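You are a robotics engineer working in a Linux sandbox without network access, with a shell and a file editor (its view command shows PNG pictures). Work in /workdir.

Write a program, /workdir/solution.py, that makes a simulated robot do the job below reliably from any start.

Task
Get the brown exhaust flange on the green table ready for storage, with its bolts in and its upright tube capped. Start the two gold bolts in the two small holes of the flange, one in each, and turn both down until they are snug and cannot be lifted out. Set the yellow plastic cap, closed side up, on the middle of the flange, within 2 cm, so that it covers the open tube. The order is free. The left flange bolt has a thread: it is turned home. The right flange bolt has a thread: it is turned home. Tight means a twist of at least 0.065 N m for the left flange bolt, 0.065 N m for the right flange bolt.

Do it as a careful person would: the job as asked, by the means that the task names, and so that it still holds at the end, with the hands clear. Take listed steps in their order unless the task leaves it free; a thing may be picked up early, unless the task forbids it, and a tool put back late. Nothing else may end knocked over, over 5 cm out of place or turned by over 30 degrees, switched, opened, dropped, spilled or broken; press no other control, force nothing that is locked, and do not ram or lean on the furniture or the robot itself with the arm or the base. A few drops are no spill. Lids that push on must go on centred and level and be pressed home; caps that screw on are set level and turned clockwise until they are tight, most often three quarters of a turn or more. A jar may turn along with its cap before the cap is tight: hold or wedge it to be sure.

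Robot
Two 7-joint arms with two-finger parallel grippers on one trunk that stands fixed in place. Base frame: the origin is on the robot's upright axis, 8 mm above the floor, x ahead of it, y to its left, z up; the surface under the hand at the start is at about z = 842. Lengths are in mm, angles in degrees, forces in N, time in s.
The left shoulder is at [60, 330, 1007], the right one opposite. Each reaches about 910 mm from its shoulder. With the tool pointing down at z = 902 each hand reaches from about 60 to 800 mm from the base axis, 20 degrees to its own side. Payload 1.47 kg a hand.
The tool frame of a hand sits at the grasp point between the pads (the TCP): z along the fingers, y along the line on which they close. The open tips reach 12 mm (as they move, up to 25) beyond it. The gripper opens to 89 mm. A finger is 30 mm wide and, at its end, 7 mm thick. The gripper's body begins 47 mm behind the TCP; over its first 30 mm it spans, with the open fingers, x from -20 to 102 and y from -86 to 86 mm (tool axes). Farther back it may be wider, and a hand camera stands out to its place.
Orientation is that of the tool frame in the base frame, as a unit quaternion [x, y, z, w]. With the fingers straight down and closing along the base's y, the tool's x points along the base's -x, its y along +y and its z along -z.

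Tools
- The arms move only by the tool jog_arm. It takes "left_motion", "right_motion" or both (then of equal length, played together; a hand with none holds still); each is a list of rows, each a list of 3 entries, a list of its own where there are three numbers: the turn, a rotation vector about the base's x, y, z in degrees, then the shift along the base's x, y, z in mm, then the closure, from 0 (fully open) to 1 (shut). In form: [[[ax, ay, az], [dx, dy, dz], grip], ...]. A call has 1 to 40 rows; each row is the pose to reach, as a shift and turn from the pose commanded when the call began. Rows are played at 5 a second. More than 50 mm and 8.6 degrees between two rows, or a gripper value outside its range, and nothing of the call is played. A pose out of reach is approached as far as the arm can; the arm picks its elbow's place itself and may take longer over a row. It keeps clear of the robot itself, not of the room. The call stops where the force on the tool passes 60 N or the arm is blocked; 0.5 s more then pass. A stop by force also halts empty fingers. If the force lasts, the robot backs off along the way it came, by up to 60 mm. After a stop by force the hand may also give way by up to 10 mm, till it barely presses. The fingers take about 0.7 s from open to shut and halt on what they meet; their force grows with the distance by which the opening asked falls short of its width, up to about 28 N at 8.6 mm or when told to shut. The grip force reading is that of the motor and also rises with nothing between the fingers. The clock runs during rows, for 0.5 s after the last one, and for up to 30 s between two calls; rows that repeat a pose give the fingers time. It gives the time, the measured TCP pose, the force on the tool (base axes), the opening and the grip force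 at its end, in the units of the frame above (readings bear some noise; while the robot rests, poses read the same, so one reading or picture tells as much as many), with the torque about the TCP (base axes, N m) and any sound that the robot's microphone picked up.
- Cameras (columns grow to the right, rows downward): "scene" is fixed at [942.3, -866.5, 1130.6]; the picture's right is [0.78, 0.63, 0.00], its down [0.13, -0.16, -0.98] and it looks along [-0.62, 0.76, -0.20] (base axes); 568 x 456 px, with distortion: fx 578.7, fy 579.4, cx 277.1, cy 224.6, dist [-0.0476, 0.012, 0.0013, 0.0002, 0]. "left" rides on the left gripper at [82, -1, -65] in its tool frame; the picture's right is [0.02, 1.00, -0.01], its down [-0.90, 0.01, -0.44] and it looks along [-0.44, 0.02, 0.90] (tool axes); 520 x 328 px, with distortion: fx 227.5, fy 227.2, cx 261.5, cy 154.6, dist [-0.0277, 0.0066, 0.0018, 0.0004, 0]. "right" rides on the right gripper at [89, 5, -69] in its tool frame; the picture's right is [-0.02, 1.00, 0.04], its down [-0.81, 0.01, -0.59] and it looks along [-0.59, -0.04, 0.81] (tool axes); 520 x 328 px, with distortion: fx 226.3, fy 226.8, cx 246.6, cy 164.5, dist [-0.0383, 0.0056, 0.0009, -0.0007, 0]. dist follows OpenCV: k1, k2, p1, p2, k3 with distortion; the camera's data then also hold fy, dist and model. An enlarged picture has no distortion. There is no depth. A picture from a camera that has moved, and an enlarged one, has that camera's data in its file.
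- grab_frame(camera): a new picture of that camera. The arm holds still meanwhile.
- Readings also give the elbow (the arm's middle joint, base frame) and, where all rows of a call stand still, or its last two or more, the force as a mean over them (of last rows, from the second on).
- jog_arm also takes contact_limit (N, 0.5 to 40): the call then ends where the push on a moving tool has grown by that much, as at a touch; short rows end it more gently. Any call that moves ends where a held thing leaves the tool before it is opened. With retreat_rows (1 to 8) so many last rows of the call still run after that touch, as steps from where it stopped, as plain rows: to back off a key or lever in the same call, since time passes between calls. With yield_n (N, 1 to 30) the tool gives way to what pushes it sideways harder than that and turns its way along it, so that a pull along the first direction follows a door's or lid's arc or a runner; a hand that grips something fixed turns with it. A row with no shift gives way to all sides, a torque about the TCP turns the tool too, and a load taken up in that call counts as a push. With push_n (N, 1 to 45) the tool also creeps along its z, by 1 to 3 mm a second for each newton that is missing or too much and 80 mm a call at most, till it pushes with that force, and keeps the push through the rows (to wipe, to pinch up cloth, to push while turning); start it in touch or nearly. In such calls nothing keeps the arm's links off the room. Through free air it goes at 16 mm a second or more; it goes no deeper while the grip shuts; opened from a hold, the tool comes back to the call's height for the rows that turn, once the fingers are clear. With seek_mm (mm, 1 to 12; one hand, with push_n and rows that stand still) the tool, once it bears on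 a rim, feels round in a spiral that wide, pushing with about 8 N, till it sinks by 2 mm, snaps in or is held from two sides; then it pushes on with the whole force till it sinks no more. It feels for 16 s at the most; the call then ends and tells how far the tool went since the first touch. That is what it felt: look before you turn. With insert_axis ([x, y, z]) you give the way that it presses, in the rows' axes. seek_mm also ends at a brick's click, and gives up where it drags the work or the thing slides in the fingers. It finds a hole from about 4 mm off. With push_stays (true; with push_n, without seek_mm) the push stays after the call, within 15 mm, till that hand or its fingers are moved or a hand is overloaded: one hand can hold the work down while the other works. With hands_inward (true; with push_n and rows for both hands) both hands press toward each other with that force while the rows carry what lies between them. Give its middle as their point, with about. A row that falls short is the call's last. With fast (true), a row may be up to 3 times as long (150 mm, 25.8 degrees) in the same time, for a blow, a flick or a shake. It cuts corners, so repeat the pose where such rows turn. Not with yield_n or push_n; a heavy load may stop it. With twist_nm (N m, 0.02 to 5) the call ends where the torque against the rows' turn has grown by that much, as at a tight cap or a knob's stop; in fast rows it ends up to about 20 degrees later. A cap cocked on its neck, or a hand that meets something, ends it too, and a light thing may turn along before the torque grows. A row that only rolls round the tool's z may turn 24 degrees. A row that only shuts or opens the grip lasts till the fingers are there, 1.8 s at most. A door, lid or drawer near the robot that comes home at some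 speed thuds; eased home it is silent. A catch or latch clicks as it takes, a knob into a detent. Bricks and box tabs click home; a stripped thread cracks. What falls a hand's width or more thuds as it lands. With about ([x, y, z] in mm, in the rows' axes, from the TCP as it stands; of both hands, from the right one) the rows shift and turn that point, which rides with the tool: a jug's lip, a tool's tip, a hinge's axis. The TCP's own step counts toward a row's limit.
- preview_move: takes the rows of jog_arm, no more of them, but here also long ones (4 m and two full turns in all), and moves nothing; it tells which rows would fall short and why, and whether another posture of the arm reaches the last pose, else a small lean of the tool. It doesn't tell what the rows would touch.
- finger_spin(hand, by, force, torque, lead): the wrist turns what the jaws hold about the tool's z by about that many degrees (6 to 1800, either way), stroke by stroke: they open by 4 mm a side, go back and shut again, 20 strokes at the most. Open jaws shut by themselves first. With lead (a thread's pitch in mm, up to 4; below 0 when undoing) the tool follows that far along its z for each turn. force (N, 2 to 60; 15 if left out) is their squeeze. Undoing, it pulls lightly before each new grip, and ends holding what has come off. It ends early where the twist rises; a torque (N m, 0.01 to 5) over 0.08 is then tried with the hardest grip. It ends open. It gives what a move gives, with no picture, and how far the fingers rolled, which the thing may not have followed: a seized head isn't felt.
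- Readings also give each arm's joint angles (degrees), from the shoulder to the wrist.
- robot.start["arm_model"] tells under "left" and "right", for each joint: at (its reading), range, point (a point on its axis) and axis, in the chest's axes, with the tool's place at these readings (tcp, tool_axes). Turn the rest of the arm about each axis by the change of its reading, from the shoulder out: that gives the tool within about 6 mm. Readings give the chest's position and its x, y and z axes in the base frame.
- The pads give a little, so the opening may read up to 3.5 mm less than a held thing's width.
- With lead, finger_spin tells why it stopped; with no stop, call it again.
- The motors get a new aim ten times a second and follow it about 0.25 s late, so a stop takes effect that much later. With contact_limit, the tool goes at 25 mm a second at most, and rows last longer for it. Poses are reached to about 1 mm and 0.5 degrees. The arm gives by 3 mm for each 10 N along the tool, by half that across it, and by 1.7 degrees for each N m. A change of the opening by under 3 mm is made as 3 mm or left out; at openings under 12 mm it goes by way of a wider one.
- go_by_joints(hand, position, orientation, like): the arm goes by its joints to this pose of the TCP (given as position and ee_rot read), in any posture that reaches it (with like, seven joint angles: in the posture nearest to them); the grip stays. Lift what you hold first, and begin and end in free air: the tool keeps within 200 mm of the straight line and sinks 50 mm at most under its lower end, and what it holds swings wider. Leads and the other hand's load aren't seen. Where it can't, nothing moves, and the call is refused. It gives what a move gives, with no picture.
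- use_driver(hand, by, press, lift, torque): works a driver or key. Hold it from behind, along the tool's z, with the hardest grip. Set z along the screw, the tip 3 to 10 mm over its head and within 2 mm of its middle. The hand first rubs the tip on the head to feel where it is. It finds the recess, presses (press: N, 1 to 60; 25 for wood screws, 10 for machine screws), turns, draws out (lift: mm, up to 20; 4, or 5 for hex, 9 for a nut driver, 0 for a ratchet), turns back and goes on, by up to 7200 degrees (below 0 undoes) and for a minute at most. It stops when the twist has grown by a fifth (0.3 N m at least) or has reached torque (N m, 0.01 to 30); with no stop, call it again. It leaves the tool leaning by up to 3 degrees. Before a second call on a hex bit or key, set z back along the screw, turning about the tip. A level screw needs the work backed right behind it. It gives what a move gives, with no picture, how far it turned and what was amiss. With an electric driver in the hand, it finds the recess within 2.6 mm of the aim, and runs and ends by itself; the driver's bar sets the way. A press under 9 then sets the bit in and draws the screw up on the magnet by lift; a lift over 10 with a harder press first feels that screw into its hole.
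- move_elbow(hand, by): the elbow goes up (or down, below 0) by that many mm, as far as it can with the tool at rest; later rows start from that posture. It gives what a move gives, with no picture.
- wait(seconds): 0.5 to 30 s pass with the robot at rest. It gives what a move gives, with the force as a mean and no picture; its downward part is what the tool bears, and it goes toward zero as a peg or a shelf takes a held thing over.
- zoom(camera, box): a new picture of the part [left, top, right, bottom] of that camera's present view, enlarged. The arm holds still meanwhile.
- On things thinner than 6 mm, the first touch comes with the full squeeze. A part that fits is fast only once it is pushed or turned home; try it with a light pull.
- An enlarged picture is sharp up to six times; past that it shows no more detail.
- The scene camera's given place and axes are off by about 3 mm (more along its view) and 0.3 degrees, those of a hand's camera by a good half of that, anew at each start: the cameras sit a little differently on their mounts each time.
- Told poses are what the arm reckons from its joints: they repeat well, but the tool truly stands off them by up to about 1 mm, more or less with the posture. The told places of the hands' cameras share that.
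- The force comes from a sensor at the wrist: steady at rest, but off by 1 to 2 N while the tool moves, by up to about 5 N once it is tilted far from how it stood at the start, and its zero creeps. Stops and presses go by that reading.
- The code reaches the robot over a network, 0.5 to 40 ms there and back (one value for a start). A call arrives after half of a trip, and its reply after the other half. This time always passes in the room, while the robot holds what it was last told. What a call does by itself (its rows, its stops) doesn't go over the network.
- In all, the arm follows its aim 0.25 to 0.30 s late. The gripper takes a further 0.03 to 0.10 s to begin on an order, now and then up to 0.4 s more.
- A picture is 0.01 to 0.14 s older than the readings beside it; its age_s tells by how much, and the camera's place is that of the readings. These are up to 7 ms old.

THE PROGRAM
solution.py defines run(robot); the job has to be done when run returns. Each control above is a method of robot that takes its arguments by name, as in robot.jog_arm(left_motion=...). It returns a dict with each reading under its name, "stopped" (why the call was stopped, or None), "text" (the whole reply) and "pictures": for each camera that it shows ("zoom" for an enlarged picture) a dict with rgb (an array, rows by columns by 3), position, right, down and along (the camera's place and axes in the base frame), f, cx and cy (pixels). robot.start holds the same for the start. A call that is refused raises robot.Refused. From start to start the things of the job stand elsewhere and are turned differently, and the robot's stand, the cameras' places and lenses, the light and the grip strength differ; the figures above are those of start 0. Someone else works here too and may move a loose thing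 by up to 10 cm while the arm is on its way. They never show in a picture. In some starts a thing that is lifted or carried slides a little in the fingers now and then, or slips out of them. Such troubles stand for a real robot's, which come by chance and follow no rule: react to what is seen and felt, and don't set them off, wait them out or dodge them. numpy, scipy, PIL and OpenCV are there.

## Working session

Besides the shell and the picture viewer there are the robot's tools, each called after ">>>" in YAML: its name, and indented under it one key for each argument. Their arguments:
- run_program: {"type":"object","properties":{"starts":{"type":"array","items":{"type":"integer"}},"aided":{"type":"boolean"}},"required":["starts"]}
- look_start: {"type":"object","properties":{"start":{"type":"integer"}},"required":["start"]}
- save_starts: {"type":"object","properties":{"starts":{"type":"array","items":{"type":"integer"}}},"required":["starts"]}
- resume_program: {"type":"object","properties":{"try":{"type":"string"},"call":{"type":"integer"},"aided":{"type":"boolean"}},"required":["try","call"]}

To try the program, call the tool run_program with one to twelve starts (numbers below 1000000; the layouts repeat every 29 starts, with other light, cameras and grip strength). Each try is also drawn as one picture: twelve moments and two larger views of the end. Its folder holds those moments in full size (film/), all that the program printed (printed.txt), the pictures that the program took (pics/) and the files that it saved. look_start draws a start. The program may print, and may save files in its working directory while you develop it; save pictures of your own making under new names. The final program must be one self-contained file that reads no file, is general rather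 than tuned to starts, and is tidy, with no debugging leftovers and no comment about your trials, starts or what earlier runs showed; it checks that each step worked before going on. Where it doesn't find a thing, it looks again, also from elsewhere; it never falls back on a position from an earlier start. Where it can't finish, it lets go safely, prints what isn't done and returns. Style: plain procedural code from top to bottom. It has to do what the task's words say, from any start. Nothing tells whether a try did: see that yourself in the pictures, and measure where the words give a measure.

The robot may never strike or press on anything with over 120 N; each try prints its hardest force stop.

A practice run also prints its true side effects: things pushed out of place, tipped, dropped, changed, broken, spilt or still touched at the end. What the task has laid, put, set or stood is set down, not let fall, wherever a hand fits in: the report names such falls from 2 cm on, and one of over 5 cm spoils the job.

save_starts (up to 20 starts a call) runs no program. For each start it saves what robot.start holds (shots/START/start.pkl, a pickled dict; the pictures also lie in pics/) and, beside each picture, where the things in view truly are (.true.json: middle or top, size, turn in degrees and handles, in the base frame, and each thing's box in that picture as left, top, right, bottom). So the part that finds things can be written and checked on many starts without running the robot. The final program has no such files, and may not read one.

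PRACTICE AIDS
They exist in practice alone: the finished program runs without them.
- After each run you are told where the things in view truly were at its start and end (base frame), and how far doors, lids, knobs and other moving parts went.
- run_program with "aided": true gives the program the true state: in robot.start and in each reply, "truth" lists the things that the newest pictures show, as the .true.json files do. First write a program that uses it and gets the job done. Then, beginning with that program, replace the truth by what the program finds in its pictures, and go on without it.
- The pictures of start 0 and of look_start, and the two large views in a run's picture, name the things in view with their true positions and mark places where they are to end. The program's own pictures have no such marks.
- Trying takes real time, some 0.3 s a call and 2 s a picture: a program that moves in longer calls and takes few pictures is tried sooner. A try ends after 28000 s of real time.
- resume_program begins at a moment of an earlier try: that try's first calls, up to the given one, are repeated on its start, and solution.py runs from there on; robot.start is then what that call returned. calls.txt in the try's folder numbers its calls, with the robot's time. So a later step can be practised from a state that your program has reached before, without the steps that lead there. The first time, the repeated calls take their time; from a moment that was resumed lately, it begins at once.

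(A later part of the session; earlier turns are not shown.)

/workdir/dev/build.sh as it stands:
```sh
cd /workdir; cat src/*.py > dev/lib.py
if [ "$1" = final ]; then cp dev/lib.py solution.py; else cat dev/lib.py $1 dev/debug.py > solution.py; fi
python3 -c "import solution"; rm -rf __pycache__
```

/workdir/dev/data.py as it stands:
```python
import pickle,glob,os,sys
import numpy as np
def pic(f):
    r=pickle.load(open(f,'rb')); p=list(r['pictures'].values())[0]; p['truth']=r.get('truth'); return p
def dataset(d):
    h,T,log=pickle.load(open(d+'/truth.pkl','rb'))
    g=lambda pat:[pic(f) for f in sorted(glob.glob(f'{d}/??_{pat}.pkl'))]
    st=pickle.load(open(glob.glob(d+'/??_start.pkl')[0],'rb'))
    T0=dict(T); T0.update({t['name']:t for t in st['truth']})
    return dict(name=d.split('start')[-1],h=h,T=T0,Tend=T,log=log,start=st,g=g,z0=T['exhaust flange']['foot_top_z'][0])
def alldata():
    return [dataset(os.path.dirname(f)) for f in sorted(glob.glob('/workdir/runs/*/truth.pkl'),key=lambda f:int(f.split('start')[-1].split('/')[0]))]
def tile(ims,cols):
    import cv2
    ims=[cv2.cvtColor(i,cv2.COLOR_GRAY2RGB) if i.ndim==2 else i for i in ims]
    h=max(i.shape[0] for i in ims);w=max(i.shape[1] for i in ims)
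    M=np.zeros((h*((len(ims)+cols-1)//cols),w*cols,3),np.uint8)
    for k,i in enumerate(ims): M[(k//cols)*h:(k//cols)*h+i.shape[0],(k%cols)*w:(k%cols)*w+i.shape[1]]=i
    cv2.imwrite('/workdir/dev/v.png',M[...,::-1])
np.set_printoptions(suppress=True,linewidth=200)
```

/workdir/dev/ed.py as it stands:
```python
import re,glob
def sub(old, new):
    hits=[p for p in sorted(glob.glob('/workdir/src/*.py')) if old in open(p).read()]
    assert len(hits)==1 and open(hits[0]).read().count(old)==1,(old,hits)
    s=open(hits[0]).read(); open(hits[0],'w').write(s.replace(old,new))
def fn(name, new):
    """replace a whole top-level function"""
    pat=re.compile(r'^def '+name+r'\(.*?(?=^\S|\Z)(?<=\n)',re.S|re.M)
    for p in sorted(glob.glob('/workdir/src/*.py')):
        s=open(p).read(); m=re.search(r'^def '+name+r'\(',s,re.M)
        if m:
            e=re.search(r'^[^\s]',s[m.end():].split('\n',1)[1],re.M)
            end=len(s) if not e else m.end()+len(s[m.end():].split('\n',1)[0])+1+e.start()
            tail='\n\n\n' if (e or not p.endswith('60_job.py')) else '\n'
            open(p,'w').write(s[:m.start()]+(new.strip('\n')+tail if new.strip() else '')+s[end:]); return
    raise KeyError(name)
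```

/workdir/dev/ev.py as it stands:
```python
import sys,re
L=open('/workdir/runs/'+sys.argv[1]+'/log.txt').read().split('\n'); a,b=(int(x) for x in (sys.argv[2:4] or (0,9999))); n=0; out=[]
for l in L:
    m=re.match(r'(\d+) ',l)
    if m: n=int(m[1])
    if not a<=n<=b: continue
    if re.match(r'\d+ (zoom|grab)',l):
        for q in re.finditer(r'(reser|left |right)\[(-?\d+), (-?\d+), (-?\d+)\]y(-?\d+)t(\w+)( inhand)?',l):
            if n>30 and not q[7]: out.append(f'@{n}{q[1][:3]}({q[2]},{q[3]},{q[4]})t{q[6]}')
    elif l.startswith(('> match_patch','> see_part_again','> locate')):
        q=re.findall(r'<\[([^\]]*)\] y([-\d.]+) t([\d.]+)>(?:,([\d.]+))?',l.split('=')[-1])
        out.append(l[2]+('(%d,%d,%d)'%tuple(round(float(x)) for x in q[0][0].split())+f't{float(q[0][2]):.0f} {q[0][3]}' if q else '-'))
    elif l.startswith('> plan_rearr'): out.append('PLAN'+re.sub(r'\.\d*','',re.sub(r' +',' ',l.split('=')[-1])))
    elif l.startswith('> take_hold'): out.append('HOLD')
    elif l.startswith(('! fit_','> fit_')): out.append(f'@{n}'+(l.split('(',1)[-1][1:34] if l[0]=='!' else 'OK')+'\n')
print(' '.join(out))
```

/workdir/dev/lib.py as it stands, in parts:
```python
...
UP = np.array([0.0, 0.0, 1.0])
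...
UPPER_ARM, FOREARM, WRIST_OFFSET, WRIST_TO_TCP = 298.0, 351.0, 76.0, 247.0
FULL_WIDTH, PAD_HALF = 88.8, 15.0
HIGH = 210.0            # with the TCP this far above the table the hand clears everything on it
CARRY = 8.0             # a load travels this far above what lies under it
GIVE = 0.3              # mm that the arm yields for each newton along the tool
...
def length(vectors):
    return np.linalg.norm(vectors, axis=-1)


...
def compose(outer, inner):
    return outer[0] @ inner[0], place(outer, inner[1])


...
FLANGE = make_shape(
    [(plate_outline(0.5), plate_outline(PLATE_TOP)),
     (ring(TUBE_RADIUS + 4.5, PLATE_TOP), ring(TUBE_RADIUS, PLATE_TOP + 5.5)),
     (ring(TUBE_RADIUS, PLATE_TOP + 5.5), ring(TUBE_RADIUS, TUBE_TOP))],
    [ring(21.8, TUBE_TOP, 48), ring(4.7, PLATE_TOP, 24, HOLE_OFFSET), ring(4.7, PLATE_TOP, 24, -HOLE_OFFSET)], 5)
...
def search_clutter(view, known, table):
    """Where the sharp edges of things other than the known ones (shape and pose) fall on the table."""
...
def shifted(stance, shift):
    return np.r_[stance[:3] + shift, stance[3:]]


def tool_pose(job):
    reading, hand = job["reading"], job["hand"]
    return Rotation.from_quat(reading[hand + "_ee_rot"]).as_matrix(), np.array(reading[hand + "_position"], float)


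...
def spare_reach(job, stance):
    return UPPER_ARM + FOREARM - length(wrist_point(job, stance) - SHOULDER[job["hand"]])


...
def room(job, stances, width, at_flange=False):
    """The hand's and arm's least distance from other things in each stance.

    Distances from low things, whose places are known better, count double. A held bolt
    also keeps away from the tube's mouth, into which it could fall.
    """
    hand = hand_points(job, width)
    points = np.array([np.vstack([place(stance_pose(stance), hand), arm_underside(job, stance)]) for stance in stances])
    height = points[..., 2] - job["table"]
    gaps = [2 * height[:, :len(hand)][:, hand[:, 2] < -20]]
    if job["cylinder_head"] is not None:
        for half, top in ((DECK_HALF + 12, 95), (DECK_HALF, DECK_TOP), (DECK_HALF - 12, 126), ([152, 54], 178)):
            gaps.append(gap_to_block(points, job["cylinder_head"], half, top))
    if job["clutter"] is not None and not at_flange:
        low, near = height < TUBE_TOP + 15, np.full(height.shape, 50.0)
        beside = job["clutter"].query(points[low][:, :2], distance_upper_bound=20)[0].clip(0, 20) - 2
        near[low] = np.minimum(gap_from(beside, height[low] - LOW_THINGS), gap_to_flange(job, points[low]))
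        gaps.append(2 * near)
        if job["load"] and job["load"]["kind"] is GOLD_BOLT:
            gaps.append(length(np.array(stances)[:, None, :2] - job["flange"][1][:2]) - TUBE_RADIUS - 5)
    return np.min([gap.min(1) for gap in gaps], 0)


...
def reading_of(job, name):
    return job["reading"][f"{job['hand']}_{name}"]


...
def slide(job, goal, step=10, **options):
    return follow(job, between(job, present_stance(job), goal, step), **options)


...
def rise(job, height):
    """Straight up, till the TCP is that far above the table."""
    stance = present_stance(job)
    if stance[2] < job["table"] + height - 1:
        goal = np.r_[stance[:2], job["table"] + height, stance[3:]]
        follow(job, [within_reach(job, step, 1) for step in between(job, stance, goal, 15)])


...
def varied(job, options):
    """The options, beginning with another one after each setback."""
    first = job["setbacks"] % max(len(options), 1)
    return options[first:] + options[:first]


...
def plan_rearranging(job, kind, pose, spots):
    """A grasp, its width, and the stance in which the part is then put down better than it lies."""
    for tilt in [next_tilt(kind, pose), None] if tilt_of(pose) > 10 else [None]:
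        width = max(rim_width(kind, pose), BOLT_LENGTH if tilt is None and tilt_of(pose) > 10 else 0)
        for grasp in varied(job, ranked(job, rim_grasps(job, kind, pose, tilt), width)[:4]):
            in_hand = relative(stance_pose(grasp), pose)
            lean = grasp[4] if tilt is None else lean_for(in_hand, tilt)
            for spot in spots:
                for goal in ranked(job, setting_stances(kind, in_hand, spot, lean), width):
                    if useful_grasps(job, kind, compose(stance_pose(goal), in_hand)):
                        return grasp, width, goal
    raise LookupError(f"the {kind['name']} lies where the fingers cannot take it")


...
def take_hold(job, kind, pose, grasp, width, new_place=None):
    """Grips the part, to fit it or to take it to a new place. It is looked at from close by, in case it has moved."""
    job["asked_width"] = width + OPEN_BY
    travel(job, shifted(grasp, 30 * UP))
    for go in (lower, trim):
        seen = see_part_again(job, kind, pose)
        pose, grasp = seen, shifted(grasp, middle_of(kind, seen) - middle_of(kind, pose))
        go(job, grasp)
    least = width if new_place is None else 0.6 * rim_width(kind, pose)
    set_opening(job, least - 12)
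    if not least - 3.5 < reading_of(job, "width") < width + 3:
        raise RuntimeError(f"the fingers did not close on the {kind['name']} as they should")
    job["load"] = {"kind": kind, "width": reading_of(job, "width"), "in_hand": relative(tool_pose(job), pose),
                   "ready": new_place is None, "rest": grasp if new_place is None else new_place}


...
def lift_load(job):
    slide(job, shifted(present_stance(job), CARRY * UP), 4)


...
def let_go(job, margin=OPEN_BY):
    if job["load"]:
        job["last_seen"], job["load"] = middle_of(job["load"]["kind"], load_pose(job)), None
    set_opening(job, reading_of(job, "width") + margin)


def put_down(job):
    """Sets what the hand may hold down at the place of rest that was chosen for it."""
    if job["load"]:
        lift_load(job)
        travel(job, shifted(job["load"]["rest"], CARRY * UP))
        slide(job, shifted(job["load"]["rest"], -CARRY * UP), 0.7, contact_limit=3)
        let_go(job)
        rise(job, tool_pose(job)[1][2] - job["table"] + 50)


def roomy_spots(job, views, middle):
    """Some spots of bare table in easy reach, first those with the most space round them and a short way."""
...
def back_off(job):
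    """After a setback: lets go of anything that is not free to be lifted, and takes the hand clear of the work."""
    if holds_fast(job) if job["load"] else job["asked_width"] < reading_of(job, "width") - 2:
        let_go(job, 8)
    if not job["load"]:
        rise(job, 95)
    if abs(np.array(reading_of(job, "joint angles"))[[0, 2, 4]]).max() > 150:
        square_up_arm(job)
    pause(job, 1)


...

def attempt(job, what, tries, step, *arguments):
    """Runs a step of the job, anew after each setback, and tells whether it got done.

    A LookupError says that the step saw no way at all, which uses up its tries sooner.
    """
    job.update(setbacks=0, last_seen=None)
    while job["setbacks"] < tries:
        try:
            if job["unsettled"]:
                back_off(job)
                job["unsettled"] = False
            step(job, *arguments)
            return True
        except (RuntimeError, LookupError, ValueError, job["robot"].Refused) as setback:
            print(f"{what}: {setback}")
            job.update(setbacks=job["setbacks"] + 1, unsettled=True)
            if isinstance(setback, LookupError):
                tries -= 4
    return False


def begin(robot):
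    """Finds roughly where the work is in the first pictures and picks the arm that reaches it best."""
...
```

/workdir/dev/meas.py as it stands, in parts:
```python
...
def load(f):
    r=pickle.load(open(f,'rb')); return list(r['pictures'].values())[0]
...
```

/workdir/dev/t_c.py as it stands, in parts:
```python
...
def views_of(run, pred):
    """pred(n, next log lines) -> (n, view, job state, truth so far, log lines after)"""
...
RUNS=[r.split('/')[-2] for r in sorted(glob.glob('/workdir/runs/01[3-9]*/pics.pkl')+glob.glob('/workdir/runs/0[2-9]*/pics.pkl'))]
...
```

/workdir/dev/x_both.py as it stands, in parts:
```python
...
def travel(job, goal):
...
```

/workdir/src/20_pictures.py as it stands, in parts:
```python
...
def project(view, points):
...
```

>>> run_program:
  starts: [4,7,15,21,28]
  aided: true

```text
start 4: the program ran to its end; ended at 293 s after 231 calls; force stops 0; side effects: none; picture: runs/020_start4/film.png
truly, at the start (base frame, mm): exhaust flange middle [391.0, -445.0, 868.0], turned -154.0 degrees; reservoir cap middle [261.0, -747.0, 849.0], turned -80.0 degrees; fourth spark plug middle [189.0, -576.0, 978.0], turned 22.0 degrees; left flange bolt middle [266.0, -459.0, 856.0], turned -85.0 degrees; right flange bolt middle [352.0, -621.0, 856.0], turned -85.0 degrees; third spark plug middle [104.0, -610.0, 978.0], turned 22.0 degrees; feeler gauge middle [621.0, -587.0, 846.0], turned 74.0 degrees; connecting rod middle [544.0, -694.0, 852.0], turned -24.0 degrees; cylinder head middle [46.0, -590.0, 903.0], turned 22.0 degrees; bearing shell middle [665.0, -398.0, 851.0], turned 48.0 degrees; second spark plug middle [18.0, -645.0, 978.0], turned 22.0 degrees; m-ten bolt middle [338.0, -809.0, 859.0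], turned -51.0 degrees; m-ten bolt middle [283.0, -807.0, 859.0], turned -25.0 degrees
truly, at the end (base frame, mm): exhaust flange middle [385.0, -445.0, 868.0], turned -158.0 degrees; reservoir cap middle [384.0, -446.0, 904.0], turned -72.0 degrees; right flange bolt middle [332.0, -467.0, 876.0], turned 58.0 degrees; left flange bolt middle [437.0, -424.0, 876.0], turned 8.0 degrees; fourth spark plug middle [189.0, -576.0, 978.0], turned 22.0 degrees; third spark plug middle [104.0, -610.0, 978.0], turned 22.0 degrees; feeler gauge middle [621.0, -587.0, 846.0], turned 74.0 degrees; bearing shell middle [665.0, -398.0, 851.0], turned 48.0 degrees; connecting rod middle [544.0, -694.0, 852.0], turned -24.0 degrees; cylinder head middle [46.0, -590.0, 903.0], turned 22.0 degrees; m-ten bolt middle [338.0, -809.0, 859.0], turned -51.0 degrees; m-ten bolt middle [283.0, -807.0, 859.0], turned -25.0 degrees; second spark plug middle [18.0, -645.0, 978.0], turned 22.0 degrees
far bolt: TEST DROP slipped
near bolt: TEST DROP slipped
near bolt: the thread did not catch
cap: TEST DROP slipped
done

start 7: the program ran to its end; ended at 508 s after 379 calls; force stops 0; side effects: reservoir cap tipped; picture: runs/020_start7/film.png
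truly, at the start (base frame, mm): exhaust flange middle [573.0, 123.0, 876.0], turned 78.0 degrees; reservoir cap middle [768.0, -1.0, 856.0], turned 176.0 degrees; fourth spark plug middle [610.0, -159.0, 985.0], turned 90.0 degrees; third spark plug middle [610.0, -251.0, 985.0], turned 90.0 degrees; left flange bolt middle [513.0, -24.0, 864.0], turned -5.0 degrees; cylinder head middle [570.0, -297.0, 911.0], turned 90.0 degrees; second spark plug middle [610.0, -343.0, 985.0], turned 90.0 degrees; feeler gauge middle [628.0, 242.0, 854.0], turned 165.0 degrees
truly, at the end (base frame, mm): exhaust flange middle [573.0, 123.0, 876.0], turned 78.0 degrees; reservoir cap middle [574.0, 123.0, 911.0], turned -26.0 degrees; left flange bolt middle [561.0, 68.0, 884.0], turned 177.0 degrees; right flange bolt middle [586.0, 179.0, 884.0], turned -171.0 degrees; feeler gauge middle [628.0, 242.0, 854.0], turned 165.0 degrees; connecting rod middle [766.0, 224.0, 859.0], turned 98.0 degrees; fourth spark plug middle [610.0, -159.0, 985.0], turned 90.0 degrees; first spark plug middle [610.0, -435.0, 985.0], turned 90.0 degrees; second spark plug middle [610.0, -343.0, 985.0], turned 90.0 degrees; bearing shell middle [563.0, 418.0, 857.0], turned 105.0 degrees; third spark plug middle [610.0, -251.0, 985.0], turned 90.0 degrees; cylinder head middle [570.0, -297.0, 911.0], turned 90.0 degrees; m-ten bolt middle [863.0, -27.0, 866.0], turned 63.0 degrees; m-ten bolt middle [862.0, -74.0, 866.0], turned 37.0 degrees; m-ten bolt middle [921.0, -31.0, 866.0], turned 39.0 degrees
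far bolt: TEST DROP slipped
near bolt: TEST DROP slipped
cap: the cap is no longer where it was
cap: TEST DROP slipped
done

start 15: the program ran to its end; ended at 397 s after 300 calls; force stops 0; side effects: none; picture: runs/020_start15/film.png
truly, at the start (base frame, mm): exhaust flange middle [630.0, -124.0, 880.0], turned -145.0 degrees; reservoir cap middle [618.0, -419.0, 860.0], turned 133.0 degrees; third spark plug middle [426.0, -429.0, 989.0], turned 53.0 degrees; fourth spark plug middle [482.0, -356.0, 989.0], turned 53.0 degrees; second spark plug middle [370.0, -502.0, 989.0], turned 53.0 degrees; cylinder head middle [366.0, -441.0, 915.0], turned 53.0 degrees; first spark plug middle [314.0, -575.0, 989.0], turned 53.0 degrees; bolt dish middle [633.0, -557.0, 861.0], turned 20.0 degrees; bucket tappet middle [473.0, -673.0, 868.0], turned 101.0 degrees; left flange bolt middle [488.0, -201.0, 868.0], turned -45.0 degrees; right flange bolt middle [658.0, -271.0, 868.0], turned -45.0 degrees; m-ten bolt middle [740.0, -473.0, 870.0], turned 67.0 degrees; bucket tappet middle [488.0, -720.0, 868.0], turned 104.0 degrees; m-ten bolt middle [758.0, -432.0, 870.0], turned 52.0 degrees; m-ten bolt middle [765.0, -508.0, 870.0], turned 55.0 degrees; tappet tray middle [445.0, -753.0, 863.0], turned 104.0 degrees
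truly, at the end (base frame, mm): exhaust flange middle [629.0, -124.0, 880.0], turned -146.0 degrees; reservoir cap middle [629.0, -124.0, 915.0], turned 177.0 degrees; left flange bolt middle [582.0, -156.0, 887.0], turned 103.0 degrees; right flange bolt middle [676.0, -92.0, 887.0], turned -74.0 degrees; feeler gauge middle [792.0, -122.0, 858.0], turned 56.0 degrees; fourth spark plug middle [482.0, -356.0, 989.0], turned 53.0 degrees; bearing shell middle [725.0, 83.0, 862.0], turned 11.0 degrees; connecting rod middle [831.0, -265.0, 863.0], turned 60.0 degrees; third spark plug middle [426.0, -429.0, 989.0], turned 53.0 degrees; m-ten bolt middle [758.0, -432.0, 870.0], turned 52.0 degrees; spanner middle [900.0, -349.0, 855.0], turned 75.0 degrees; m-ten bolt middle [740.0, -473.0, 870.0], turned 67.0 degrees; m-ten bolt middle [789.0, -461.0, 870.0], turned 73.0 degrees; cylinder head middle [366.0, -441.0, 915.0], turned 53.0 degrees
far bolt: TEST DROP slipped
near bolt: TEST DROP slipped
cap: the cap is no longer where it was
cap: TEST DROP slipped
done

start 21: the program ran to its end; ended at 540 s after 439 calls; force stops 0; side effects: flange bolt is still touched; picture: runs/020_start21/film.png
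truly, at the start (base frame, mm): exhaust flange middle [110.0, 697.0, 880.0], turned 147.0 degrees; reservoir cap middle [341.0, 723.0, 861.0], turned -78.0 degrees; feeler gauge middle [13.0, 780.0, 859.0], turned -133.0 degrees; connecting rod middle [169.0, 820.0, 864.0], turned 129.0 degrees; right flange bolt middle [255.0, 711.0, 868.0], turned 48.0 degrees; bearing shell middle [-114.0, 783.0, 863.0], turned 130.0 degrees; left flange bolt middle [194.0, 537.0, 868.0], turned 48.0 degrees; fourth spark plug middle [351.0, 581.0, 990.0], turned 148.0 degrees; spanner middle [258.0, 955.0, 856.0], turned 124.0 degrees; m-ten bolt middle [405.0, 828.0, 871.0], turned 100.0 degrees; third spark plug middle [428.0, 532.0, 990.0], turned 148.0 degrees; shop rag middle [11.0, 1085.0, 854.0], its own corners [[149.0, 1127.0, 854.0], [-25.0, 1221.0, 854.0], [-120.0, 1047.0, 854.0], [53.0, 953.0, 854.0]], 100% lying open
truly, at the end (base frame, mm): exhaust flange middle [110.0, 697.0, 880.0], turned 147.0 degrees; reservoir cap middle [341.0, 723.0, 861.0], turned -78.0 degrees; left flange bolt middle [184.0, 612.0, 1058.0], turned -78.0 degrees; fourth spark plug middle [351.0, 581.0, 990.0], turned 148.0 degrees; right flange bolt middle [162.0, 734.0, 865.0], turned 112.0 degrees; third spark plug middle [428.0, 532.0, 990.0], turned 148.0 degrees; connecting rod middle [169.0, 821.0, 864.0], turned 129.0 degrees; feeler gauge middle [13.0, 780.0, 859.0], turned -133.0 degrees; cylinder head middle [446.0, 473.0, 915.0], turned 148.0 degrees; second spark plug middle [506.0, 483.0, 990.0], turned 148.0 degrees; m-ten bolt middle [405.0, 828.0, 871.0], turned 100.0 degrees; bearing shell middle [-114.0, 783.0, 863.0], turned 130.0 degrees; m-ten bolt middle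 [456.0, 796.0, 871.0], turned 122.0 degrees; m-ten bolt middle [444.0, 851.0, 871.0], turned 168.0 degrees; spanner middle [258.0, 955.0, 856.0], turned 124.0 degrees; m-ten bolt middle [491.0, 833.0, 871.0], turned 180.0 degrees
far bolt: TEST DROP slipped
far bolt: the bolt lies where the fingers cannot take it
far bolt: the bolt lies where the fingers cannot take it
far bolt: the bolt lies where the fingers cannot take it
near bolt: TEST DROP slipped
near bolt: the hand fell short of its goal (out of reach)
near bolt: the hand fell short of its goal (out of reach)
near bolt: the hand fell short of its goal (out of reach)
near bolt: the hand fell short of its goal (out of reach)
near bolt: the hand fell short of its goal (out of reach)
near bolt: the hand fell short of its goal (out of reach)
near bolt: the hand fell short of its goal (out of reach)
near bolt: the hand fell short of its goal (out of reach)
near bolt: the hand fell short of its goal (out of reach)
near bolt: the hand fell short of its goal (out of reach)
near bolt: the hand fell short of its goal (out of reach)
near bolt: the hand fell short of its goal (out of reach)
near bolt: the hand fell short of its goal (out of reach)
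cap: the hand fell short of its goal (out of reach)
cap: the hand fell short of its goal (out of reach)
cap: the hand fell short of its goal (out of reach)
cap: the hand fell short of its goal (out of reach)
cap: the hand fell short of its goal (out of reach)
cap: the hand fell short of its goal (out of reach)
cap: the hand fell short of its goal (out of reach)
cap: the hand fell short of its goal (out of reach)
cap: the hand fell short of its goal (out of reach)
cap: the hand fell short of its goal (out of reach)
cap: the hand fell short of its goal (out of reach)
cap: the hand fell short of its goal (out of reach)
cap: the hand fell short of its goal (out of reach)
cap: the hand fell short of its goal (out of reach)
taking the hand away: the hand fell short of its goal (out of reach)
taking the hand away: the hand fell short of its goal (out of reach)
taking the hand away: row 1 steps farther than a row can; nothing moved
taking the hand away: row 1 steps farther than a row can; nothing moved
not done: far bolt, near bolt, cap

start 28: the program ran to its end; ended at 341 s after 255 calls; force stops 0; side effects: none; picture: runs/020_start28/film.png
truly, at the start (base frame, mm): exhaust flange middle [481.0, 387.0, 868.0], turned 39.0 degrees; reservoir cap middle [736.0, 281.0, 849.0], turned 164.0 degrees; bearing shell middle [500.0, 580.0, 851.0], turned 165.0 degrees; third spark plug middle [599.0, 35.0, 978.0], turned 96.0 degrees; fourth spark plug middle [590.0, 126.0, 978.0], turned 96.0 degrees; second spark plug middle [609.0, -57.0, 978.0], turned 96.0 degrees; cylinder head middle [564.0, -15.0, 903.0], turned 96.0 degrees; left flange bolt middle [478.0, 241.0, 856.0], turned 0.0 degrees; first spark plug middle [618.0, -149.0, 978.0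], turned 96.0 degrees; feeler gauge middle [634.0, 570.0, 846.0], turned 115.0 degrees; right flange bolt middle [648.0, 311.0, 856.0], turned 0.0 degrees; connecting rod middle [700.0, 474.0, 852.0], turned 36.0 degrees
truly, at the end (base frame, mm): exhaust flange middle [482.0, 387.0, 868.0], turned 39.0 degrees; reservoir cap middle [481.0, 387.0, 904.0], turned -165.0 degrees; right flange bolt middle [526.0, 423.0, 876.0], turned -143.0 degrees; left flange bolt middle [437.0, 351.0, 875.0], turned 88.0 degrees; bearing shell middle [500.0, 580.0, 851.0], turned 165.0 degrees; fourth spark plug middle [590.0, 126.0, 978.0], turned 96.0 degrees; connecting rod middle [700.0, 474.0, 852.0], turned 36.0 degrees; feeler gauge middle [634.0, 570.0, 846.0], turned 115.0 degrees; second spark plug middle [609.0, -57.0, 978.0], turned 96.0 degrees; third spark plug middle [599.0, 35.0, 978.0], turned 96.0 degrees; cylinder head middle [564.0, -15.0, 903.0], turned 96.0 degrees; m-ten bolt middle [829.0, 265.0, 859.0], turned 78.0 degrees; spanner middle [849.0, 472.0, 844.0], turned 82.0 degrees; m-ten bolt middle [830.0, 217.0, 859.0], turned 63.0 degrees
far bolt: TEST DROP slipped
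near bolt: TEST DROP slipped
cap: the cap is no longer where it was
cap: TEST DROP slipped
done
```

```bash
cd /workdir; for r in 7 21; do python3 dev/ev.py 020_start$r 0 380| cut -c1-1500 | head -14; echo ======; done
```

```text
m(510,-27,848)t0 0.91 s(512,-25,848)t0  s(512,-25,848)t0  HOLD @47TEST DROP slipped')
 @51lef(559,8,860)t105 m(546,16,863)t102 0.94 m(546,16,863)t102 0.92 m(547,16,864)t104 0.93 PLAN ([558 5 875 240 0 ],31,[648 335 875 30 0 ])  s(545,16,863)t102  s(546,16,863)t102  HOLD @91lef(649,336,860)t105 m(654,321,863)t102 0.91 m(654,321,863)t102 0.89 m(654,321,864)t105 0.91 PLAN ([644 346 878 289 -35 ],23,[663 325 872 105 65 ])  s(654,320,863)t102  s(653,322,863)t102  HOLD @135lef(668,309,864)t0 m(667,307,848)t0 0.89 m(667,307,848)t0 0.92 m(666,307,848)t0 0.92 s(668,307,848)t0  s(668,308,848)t0  HOLD @163OK
 @165lef(561,67,884)t0 m(756,303,848)t0 0.51 m(755,300,848)t0 0.54 m(750,295,887)t168 0.56 m(686,29,848)t0 0.87 s(688,30,848)t0  s(688,30,848)t0  HOLD @177TEST DROP slipped')
 @181rig(658,167,860)t99 m(642,161,863)t102 0.88 m(642,161,863)t102 0.84 m(642,162,863)t100 0.91 PLAN ([657 165 875 150 0 ],31,[657 325 875 210 0 ])  s(643,161,863)t100  s(643,162,863)t100  HOLD @213rig(655,324,860)t99 m(645,310,863)t102 0.87 m(645,310,864)t102 0.83 m(645,310,863)t100 0.90 PLAN ([655 322 876 180 0 ],31,[655 322 875 195 0 ])  s(646,311,863)t100  s(646,311,863)t100  HOLD @246rig(653,322,860)t99 m(646,307,863)t102 0.84 m(646,306,863)t102 0.83 m(646,306,864)t101 0.87 PLAN ([657 331 878 245 -35 ],23,[658 340 872 75 65 ])  s(647,305,863)t102  s(647,307,863)t102  HOLD @290rig(653,321,864)t0 m(652,320,848)t0 0.90 m(652,320,848)t0 0.87 m(652,320,849)t1 0.90 s(652,320,848)t0  s(653,320,848)t0  HOLD @319OK
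 @321lef(561,68,884)t0 @321rig(586,179,884)t0 m(768,-1,848)t0 0.98 @326res(694,26,856)t0 @326the cap is no longer where it was
 m(693,26,848)t0 0.97 m(692,25,848)t0 0.96 m(692,25,849)t1 0.97 s(694,25,848)t0  s(694,25,848)t0  HOLD @344TEST DROP slipped')
 @348res(693,59,856)t180 m(761,296,875)t90 0.42 m(692,58,848)t0 0.97 m(692,58,848)t0 0.96 m(692,58,847)t1 0.97 s(693,58,848)t0  s(692,58,848)t0  HOLD @377res(574,123,911)t180 m(573,122,903)t0 0.94 @378OK

======
m(121,882,853)t0 0.63 m(120,881,853)t0 0.59 m(122,882,891)t165 0.58 m(256,711,853)t0 0.95 s(255,711,853)t0  s(255,711,853)t0  HOLD @47TEST DROP slipped')
 @51rig(162,734,865)t99 m(149,727,869)t102 0.84 m(148,728,869)t102 0.84 m(149,728,868)t99 0.91 @68the bolt lies where the fingers c
 m(149,727,869)t102 0.86 m(148,727,868)t102 0.83 m(149,727,868)t99 0.91 @88the bolt lies where the fingers c
 m(149,727,868)t102 0.87 m(149,727,869)t102 0.86 m(149,727,868)t98 0.92 @108the bolt lies where the fingers c
 m(194,538,853)t0 0.91 PLAN ([191 538 884 345 -10 ],23,[233 680 884 285 -10 ])  s(194,536,853)t0  s(194,536,853)t0  HOLD @143lef(234,678,868)t0 m(234,678,853)t0 0.94 m(234,678,853)t0 0.90 m(235,678,853)t1 0.90 s(235,677,853)t0  s(234,677,853)t0  HOLD @157TEST DROP slipped')
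 @161lef(202,670,865)t105 m(213,682,868)t102 0.91 m(212,681,868)t102 0.90 m(212,682,870)t105 0.92 PLAN ([210 666 880 345 0 ],31,[216 621 880 300 0 ])  s(211,680,868)t102  s(212,681,868)t102  HOLD @194lef(213,629,865)t105 m(229,630,868)t102 0.87 m(229,630,868)t102 0.89 m(229,630,870)t106 0.90 PLAN ([201 627 883 5 -35 ],23,[172 591 877 240 65 ])  s(227,630,868)t102  s(228,630,868)t102  HOLD @230the hand fell short of its goal (
 @237the hand fell short of its goal (
 @243the hand fell short of its goal (
 @251the hand fell short of its goal (
 @258the hand fell short of its goal (
 @265the hand fell short of its goal (
 @272the hand fell short of its goal (
 @279the hand fell short of its goal (
 @286the hand fell short of its goal (
======
```

```bash
cd /workdir; grep -n "^22[0-9] \|^23[0-7] " runs/020_start21/log.txt | sed -e 's/  */ /g; s/F \[[^]]*\] Mz [-0-9.]*//' | cut -c1-260; echo; grep -n "^33[6-9] \|^34[0-8] " runs/020_start7/log.txt | sed -e 's/  */ /g; s/F \[[^]]*\] Mz [-0-9.]*//' | cut -c1-160
```

```text
281:220 281.4 jog l1 [201. 626.4 882.4 5.4 -35.2]  w 39.7 q [-83, -25, 1, 161, 51, 47, 66] el 1295 
282:221 282.2 jog l1 [201.2 627.5 883.6 5.9 -35.1]  w 39.7 q [-83, -25, 1, 161, 50, 48, 68] el 1295 
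283:222 282.9 jog l1 [200.6 626.5 882.7 5.5 -34.8]  w 39.7 q [-83, -25, 1, 161, 50, 47, 67] el 1295 
284:223 283.9 jog l1 [200.3 627. 882.8 5.4 -34.8]  w 23.9 q [-83, -25, 1, 161, 50, 47, 67] el 1295 
285:224 grab_frame left left [214, 629, 865]y119t105 inhand[-1.2 0.7 22.5]
287:225 284.9 jog l2 [200.3 626.7 890.7 5.5 -34.8]  w 23.9 q [-84, -26, 1, 161, 49, 48, 68] el 1293 
288:226 287.4 jog l5 [194.3 620.5 896.7 -18.5 -15.9]  w 23.9 q [-84, -24, 9, 152, 24, 55, 71] el 1296 
289:227 288.9 jog l5 [189. 610.9 903.3 -48.1 7.8]  w 23.9 q [-80, -31, 19, 156, 4, 51, 66] el 1283 
290:228 290.5 jog l5 [181.6 603. 938.2 -78.5 31.9]  w 23.6 q [-72, -57, 21, 173, -7, 39, 51] el 1209 
291:229 291.5 mov l1 {'hand': 'left', 'by': 22.0214951431947} [181.6 603.3 939.2 -78.2 31.8]  w 23.6 q [-66, -55, 14, 172, -16, 40, 57] el 1217 
292:230 293.0 jog l4 [179.4 597.4 949.3 -96.6 46.2]  w 23.2 q [-5, -101, -42, 181, -87, 89, 75] el 988 ['left hand out of reach, approached as far as the arm can: row 4 (row 4: joint 4 at its end (1 is at the shoulder); short by 2.0 mm and 7.0 degrees)']
294:231 294.2 jog l3 [178.4 598.5 951. -96.4 46.3]  w 23.2 q [-5, -101, -42, 181, -87, 89, 75] el 989 
295:232 295.3 jog l3 [178.2 598.7 952.1 -96.4 46.3]  w 23.2 q [-5, -101, -42, 181, -87, 89, 75] el 990 
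296:233 296.5 jog l3 [178.2 598.7 952. -96.4 46.3]  w 23.2 q [-5, -101, -42, 181, -87, 89, 75] el 990 
297:234 297.6 jog l3 [178.4 598.4 952.9 -96.5 46.2]  w 23.2 q [-5, -101, -42, 181, -87, 90, 75] el 990 
299:235 299.2 wai l1 {'seconds': 1} [178.4 598.4 952.9 -96.4 46.3]  w 23.2 q [-5, -101, -42, 181, -87, 90, 75] el 990 
300:236 300.2 jog l2 [178.5 598.5 961.3 -96.4 46.2]  w 23.2 q [-4, -100, -39, 179, -84, 90, 75] el 996 
301:237 301.1 jog l5 [177.2 598.2 961.3 -98.3 47.4]  w 23.2 q [2, -111, -42, 181, -90, 100, 71] el 938 ['left hand out of reach, approached as far as the arm can: row 1 (row 1: joint 4 at its end (1 is at the shoulder); short by 2.0 mm and 5.0 degrees)']

423:336 zoom left [233, 12, 400, 117] 
426:337 461.4 jog l12 [ 699.4 22.8 902.1 -195.1 4.9]  w 69.5 q [23, 52, 6, 52, -6, 72, 13] el 1148 
427:338 zoom left [186, 123, 355, 230] 
429:339 463.2 jog l6 {'contact_limit': 5} [ 701.1 22.9 872.7 -195.1 4.9]  w 69.5 q [23, 53, 6, 55, -6, 68, 13] el 1143 
430:340 zoom left [171, 139, 375, 268] 
432:341 464.6 jog l1 [ 701.1 22.9 873. -195.1 4.9]  w 52.7 q [23, 53, 6, 55, -6, 68, 13] el 1143 
433:342 grab_frame left reser[694, 26, 856]y173t0 inhand[-9.1 -1.2 16.3]
435:343 465.6 jog l2 [ 701.1 22.9 880.8 -195.1 4.9]  w 52.7 q [23, 53, 6, 54, -6, 69, 13] el 1144 
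436:344 470.0 jog l18 [ 579.9 120.8 937.9 -195.1 5. ]  w 60.5 q [16, 15, 7, 104, -3, 56, 9] el 1276 
438:345 470.8 jog l1 [ 579.9 120.5 943.3 -195.2 5. ]  w 60.5 q [16, 15, 7, 104, -3, 57, 9] el 1277 
439:346 472.2 wai l1 {'seconds': 1} [ 580. 120.5 943.1 -195.2 5. ]  w 60.5 q [16, 15, 7, 104, -3, 57, 9] el 1277 
440:347 473.8 jog l5 [ 580.4 120.7 1057.9 -201.7 0.2]  w 60.5 q [16, 17, 8, 81, -2, 82, 2] el 1272 
441:348 grab_frame left reser[693, 59, 856]y-46t180
```

```bash
cd /workdir; cat dev/t_c.py; cat dev/t_f3.py; python3 dev/t_f3.py 020_start21:51,53 020_start7:51,181,213,348
```

```text
import sys; sys.path.insert(0,'/workdir/dev')
from lib import *
from data import tile
import glob,pickle,re
def views_of(run, pred):
    """pred(n, next log lines) -> (n, view, job state, truth so far, log lines after)"""
    run='/workdir/runs/'+run
    P=pickle.load(open(run+'/pics.pkl','rb'))
    files=sorted(glob.glob(run+'/pics/*.png'))[-len(P):]
    L=open(run+'/log.txt').read().split('\n'); T={}; info={}
    for i,l in enumerate(L):
        m=re.match(r'(\d+) (zoom|grab_frame)',l)
        if m:
            for q in re.finditer(r'(exhau|reser|left |right)\[(-?\d+), (-?\d+), (-?\d+)\]y(-?\d+)t(\w+)(?: inhand\[([^\]]*)\])?',l):
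                T[q[1].strip()]=dict(c=np.array([int(q[2]),int(q[3]),int(q[4])]),yaw=int(q[5]),tilt=q[6],inhand=None if not q[7] else np.array(q[7].split(),float))
            info[int(m[1])]=(dict(T),L[i+1:i+4])
    out=[]
    for f,(n,meta,tool,w,j) in zip(files,P):
        if pred(n,info[n][1]):
            p=dict(meta,rgb=cv2.imread(f)[...,::-1].copy())
            v=make_view(p) if 'scene' in f else corrected(make_view(p,tool,w),j['mount_error'])
            if j['load']: j=dict(j,load=dict(j['load'],kind=GOLD_BOLT if j['load']['kind']=='bolt' else YELLOW_CAP))
            out.append((n,v,j,*info[n]))
    return out
def overlay(v,shape,pose,im=None,col=(0,255,0)):
    im=v['rgb'].copy() if im is None else im
    for u in visible_edges(v,shape,pose)[1]: cv2.circle(im,(int(u[0]*16),int(u[1]*16)),12,col,-1,cv2.LINE_AA,4)
    return im
RUNS=[r.split('/')[-2] for r in sorted(glob.glob('/workdir/runs/01[3-9]*/pics.pkl')+glob.glob('/workdir/runs/0[2-9]*/pics.pkl'))]
np.set_printoptions(suppress=True,precision=1,linewidth=200)
from t_c import *
import sys
ims=[]
for a in sys.argv[1:]:
    r,ks=a.split(':'); ks=[int(k) for k in ks.split(',')]
    for n,v,j,T,L in views_of(r,lambda n,L:n in ks):
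        im=cv2.resize(v['rgb'],(400,252)); cv2.putText(im,str(n),(5,20),0,.7,(255,255,255),2); ims.append(im)
tile(ims,3)
```

View /workdir/dev/v.png

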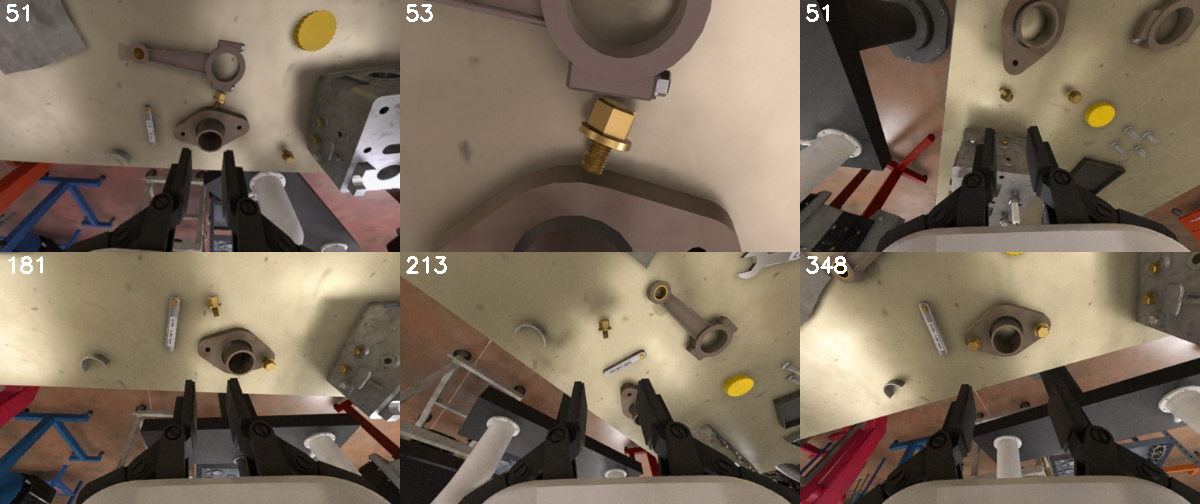

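```bash
cd /workdir/dev; cat > t_q.py <<'E'
from t_c import *
D=[]
for r in RUNS:
    for l in open(f'/workdir/runs/{r}/log.txt'):
        m=re.match(r'\d+ [\d.]+ jog ([lr])\d+ (?:\{.*?\})? ?\[([^\]]*)\] .* q \[([^\]]*)\] el (\d+)(.*)',l)
        if m:
            st=np.array(m[2].split(),float); q=np.array(m[3].split(','),float); j={'hand':'left' if m[1]=='l' else 'right'}
            D.append((spare_reach(j,st),*q,st[4],'out of reach' in m[5]))
            if 'out of reach' in m[5] and 'start21' not in r: print(r,l.split()[0],round(D[-1][0]),q,st[4],re.findall(r'\(row \d+: (.*)',m[5])[0][:90] if '(row' in m[5] else m[5][:80])
D=np.array(D)
for a in range(0,200,15):
    s=D[(D[:,4]>=a)&(D[:,4]<a+15)]
    if len(s): print(a,len(s),s[:,0].min().round(),s[:,0].max().round())
import pickle
m=pickle.load(open('/workdir/shots/0/start.pkl','rb'))['arm_model']
print(m['left']['range'])
E
python3 t_q.py | cut -c1-200 | tail -40
```

```text
15 4 0.0 1.0
30 44 2.0 13.0
45 1177 10.0 35.0
60 950 32.0 68.0
75 1552 64.0 113.0
90 1699 102.0 173.0
105 1731 156.0 260.0
120 883 215.0 293.0
135 439 282.0 398.0
150 219 354.0 494.0
165 39 445.0 541.0
180 151 534.0 550.0
[[-175.0, 175.0], [-116.0, 118.0], [-175.0, 175.0], [-3.0, 181.0], [-175.0, 175.0], [-95.0, 178.0], [-175.0, 175.0]]
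```

```bash
cd /workdir/dev; python3 - <<'E'
from ed import *
sub('''    gaps = [2 * height[:, :len(hand)][:, hand[:, 2] < -20]]
''','''    gaps = [2 * height[:, :len(hand)][:, hand[:, 2] < -20],
            np.array([[FOLDED - spare_reach(job, stance)] for stance in stances])]
''')
sub('''    """The hand's and arm's least distance from other things in each stance.
''','''    """The hand's and arm's least distance from other things, and from folding up, in each stance.
''')
sub('''FULL_WIDTH, PAD_HALF = 88.8, 15.0
''','''FULL_WIDTH, PAD_HALF = 88.8, 15.0
FOLDED = 490.0          # with this much reach to spare the elbow is near its stop
''')
sub('''[0].clip(0, 20) - 2
''','''[0].clip(0, 20) - job["berth"]
''')
fn('attempt','''
def attempt(job, what, tries, step, *arguments):
    """Runs a step of the job, anew after each setback, and tells whether it got done.

    After a LookupError, by which the step says that it sees no way at all, fewer
    tries are left, and the hand feels its way closer to the things beside it.
    """
    job.update(setbacks=0, berth=2, last_seen=None)
    while job["setbacks"] < tries:
        try:
            if job["unsettled"]:
                back_off(job)
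                job["unsettled"] = False
            step(job, *arguments)
            return True
        except (RuntimeError, LookupError, ValueError, job["robot"].Refused) as setback:
            print(f"{what}: {setback}")
            job.update(setbacks=job["setbacks"] + 1, unsettled=True)
            if isinstance(setback, LookupError):
                tries, job["berth"] = tries - 3, job["berth"] - 3
    return False
''')
fn('put_down','''
def put_down(job):
    """Sets what the hand may hold down at its new place, or, once that has failed, where it came from."""
    if job["load"]:
        rest, job["load"]["rest"] = job["load"]["rest"], job["load"]["origin"]
        lift_load(job)
        travel(job, shifted(rest, CARRY * UP))
        slide(job, shifted(rest, -CARRY * UP), 0.7, contact_limit=3)
        let_go(job)
        rise(job, tool_pose(job)[1][2] - job["table"] + 50)
''')
sub('''"ready": new_place is None, "rest"''','''"ready": new_place is None, "origin": grasp, "rest"''')
sub('''    if abs(np.array(reading_of(job, "joint angles"))[[0, 2, 4]]).max() > 150:
''','''    if (np.abs(reading_of(job, "joint angles"))[:5] > [150, 90, 150, 172, 150]).any():
''')
sub("            for spot in spots:\n                for goal in ranked","            for spot in varied(job, spots):\n                for goal in ranked")
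E
sh build.sh dev/x_both.py
cat > t_cl.py <<'E'
from t_c import *
ims=[]
for r in ['020_start4','020_start7','020_start15','020_start28']:
    for n,v,j,T,L in views_of(r,lambda n,L:L and L[0].startswith('> take_hold'))[:3]:
        known=[(FLANGE,j['flange']),(j['load']['kind']['shape'],compose(v['tool'],j['load']['in_hand']))]
        pts=search_clutter(v,known,j['table']); pts=pts[length(pts-v['tool'][1])<160]
        im=v['rgb'].copy()
        for u in project(v,pts): im[int(u[1]+.5),int(u[0]+.5)]=(0,255,0)
        ims.append(cv2.resize(im,(400,252)))
tile(ims,3)
E
python3 t_cl.py
```

```text
(no output)
```

View /workdir/dev/v.png

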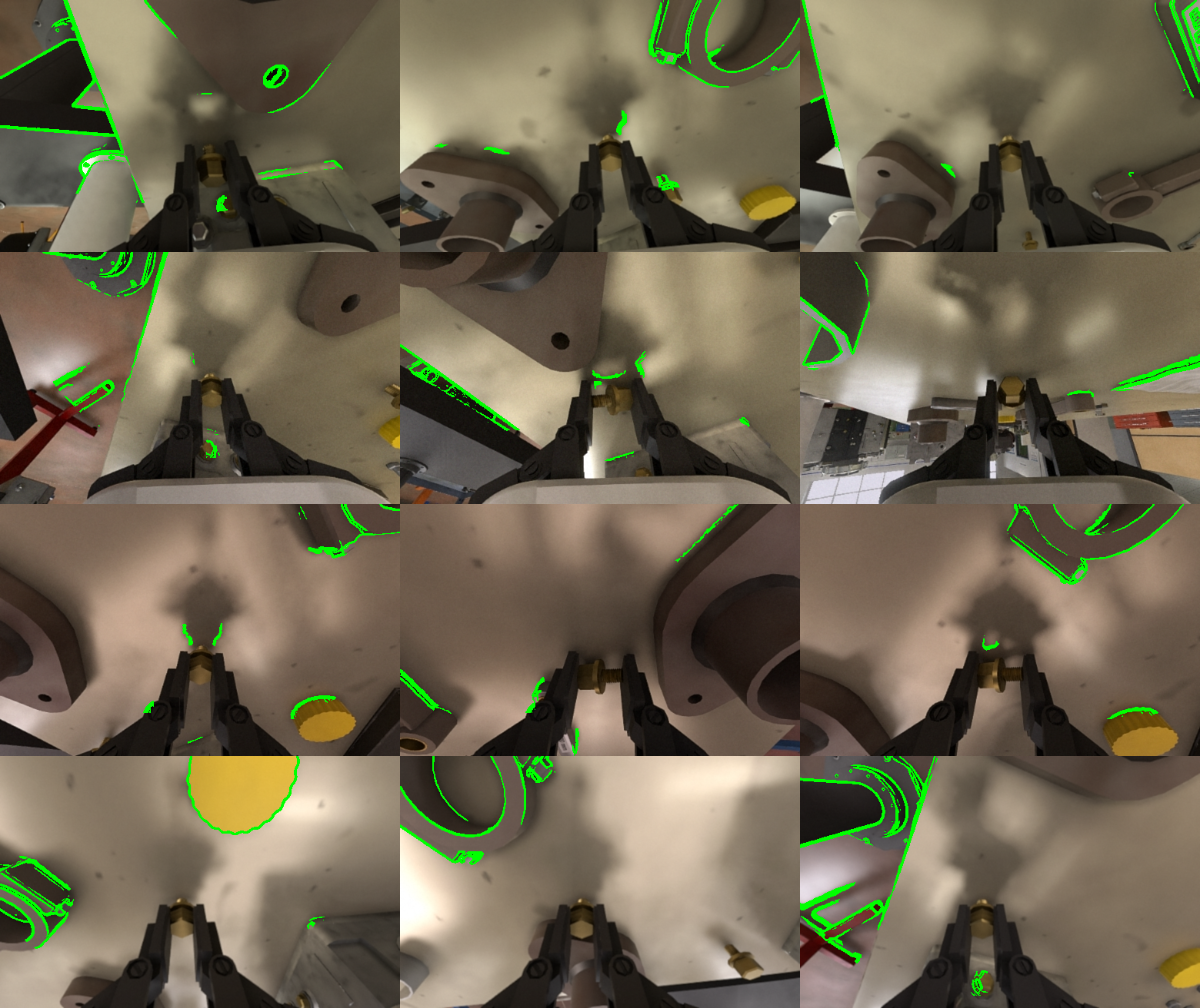

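```bash
cd /workdir; grep -c FOLDED src/*.py; sh dev/build.sh; rm -rf dev/src_v4a; cp -r src dev/src_v4
```

```text
src/10_shapes.py:1
src/20_pictures.py:0
src/30_search.py:0
src/40_motion.py:1
src/50_looking.py:0
src/60_job.py:0
```

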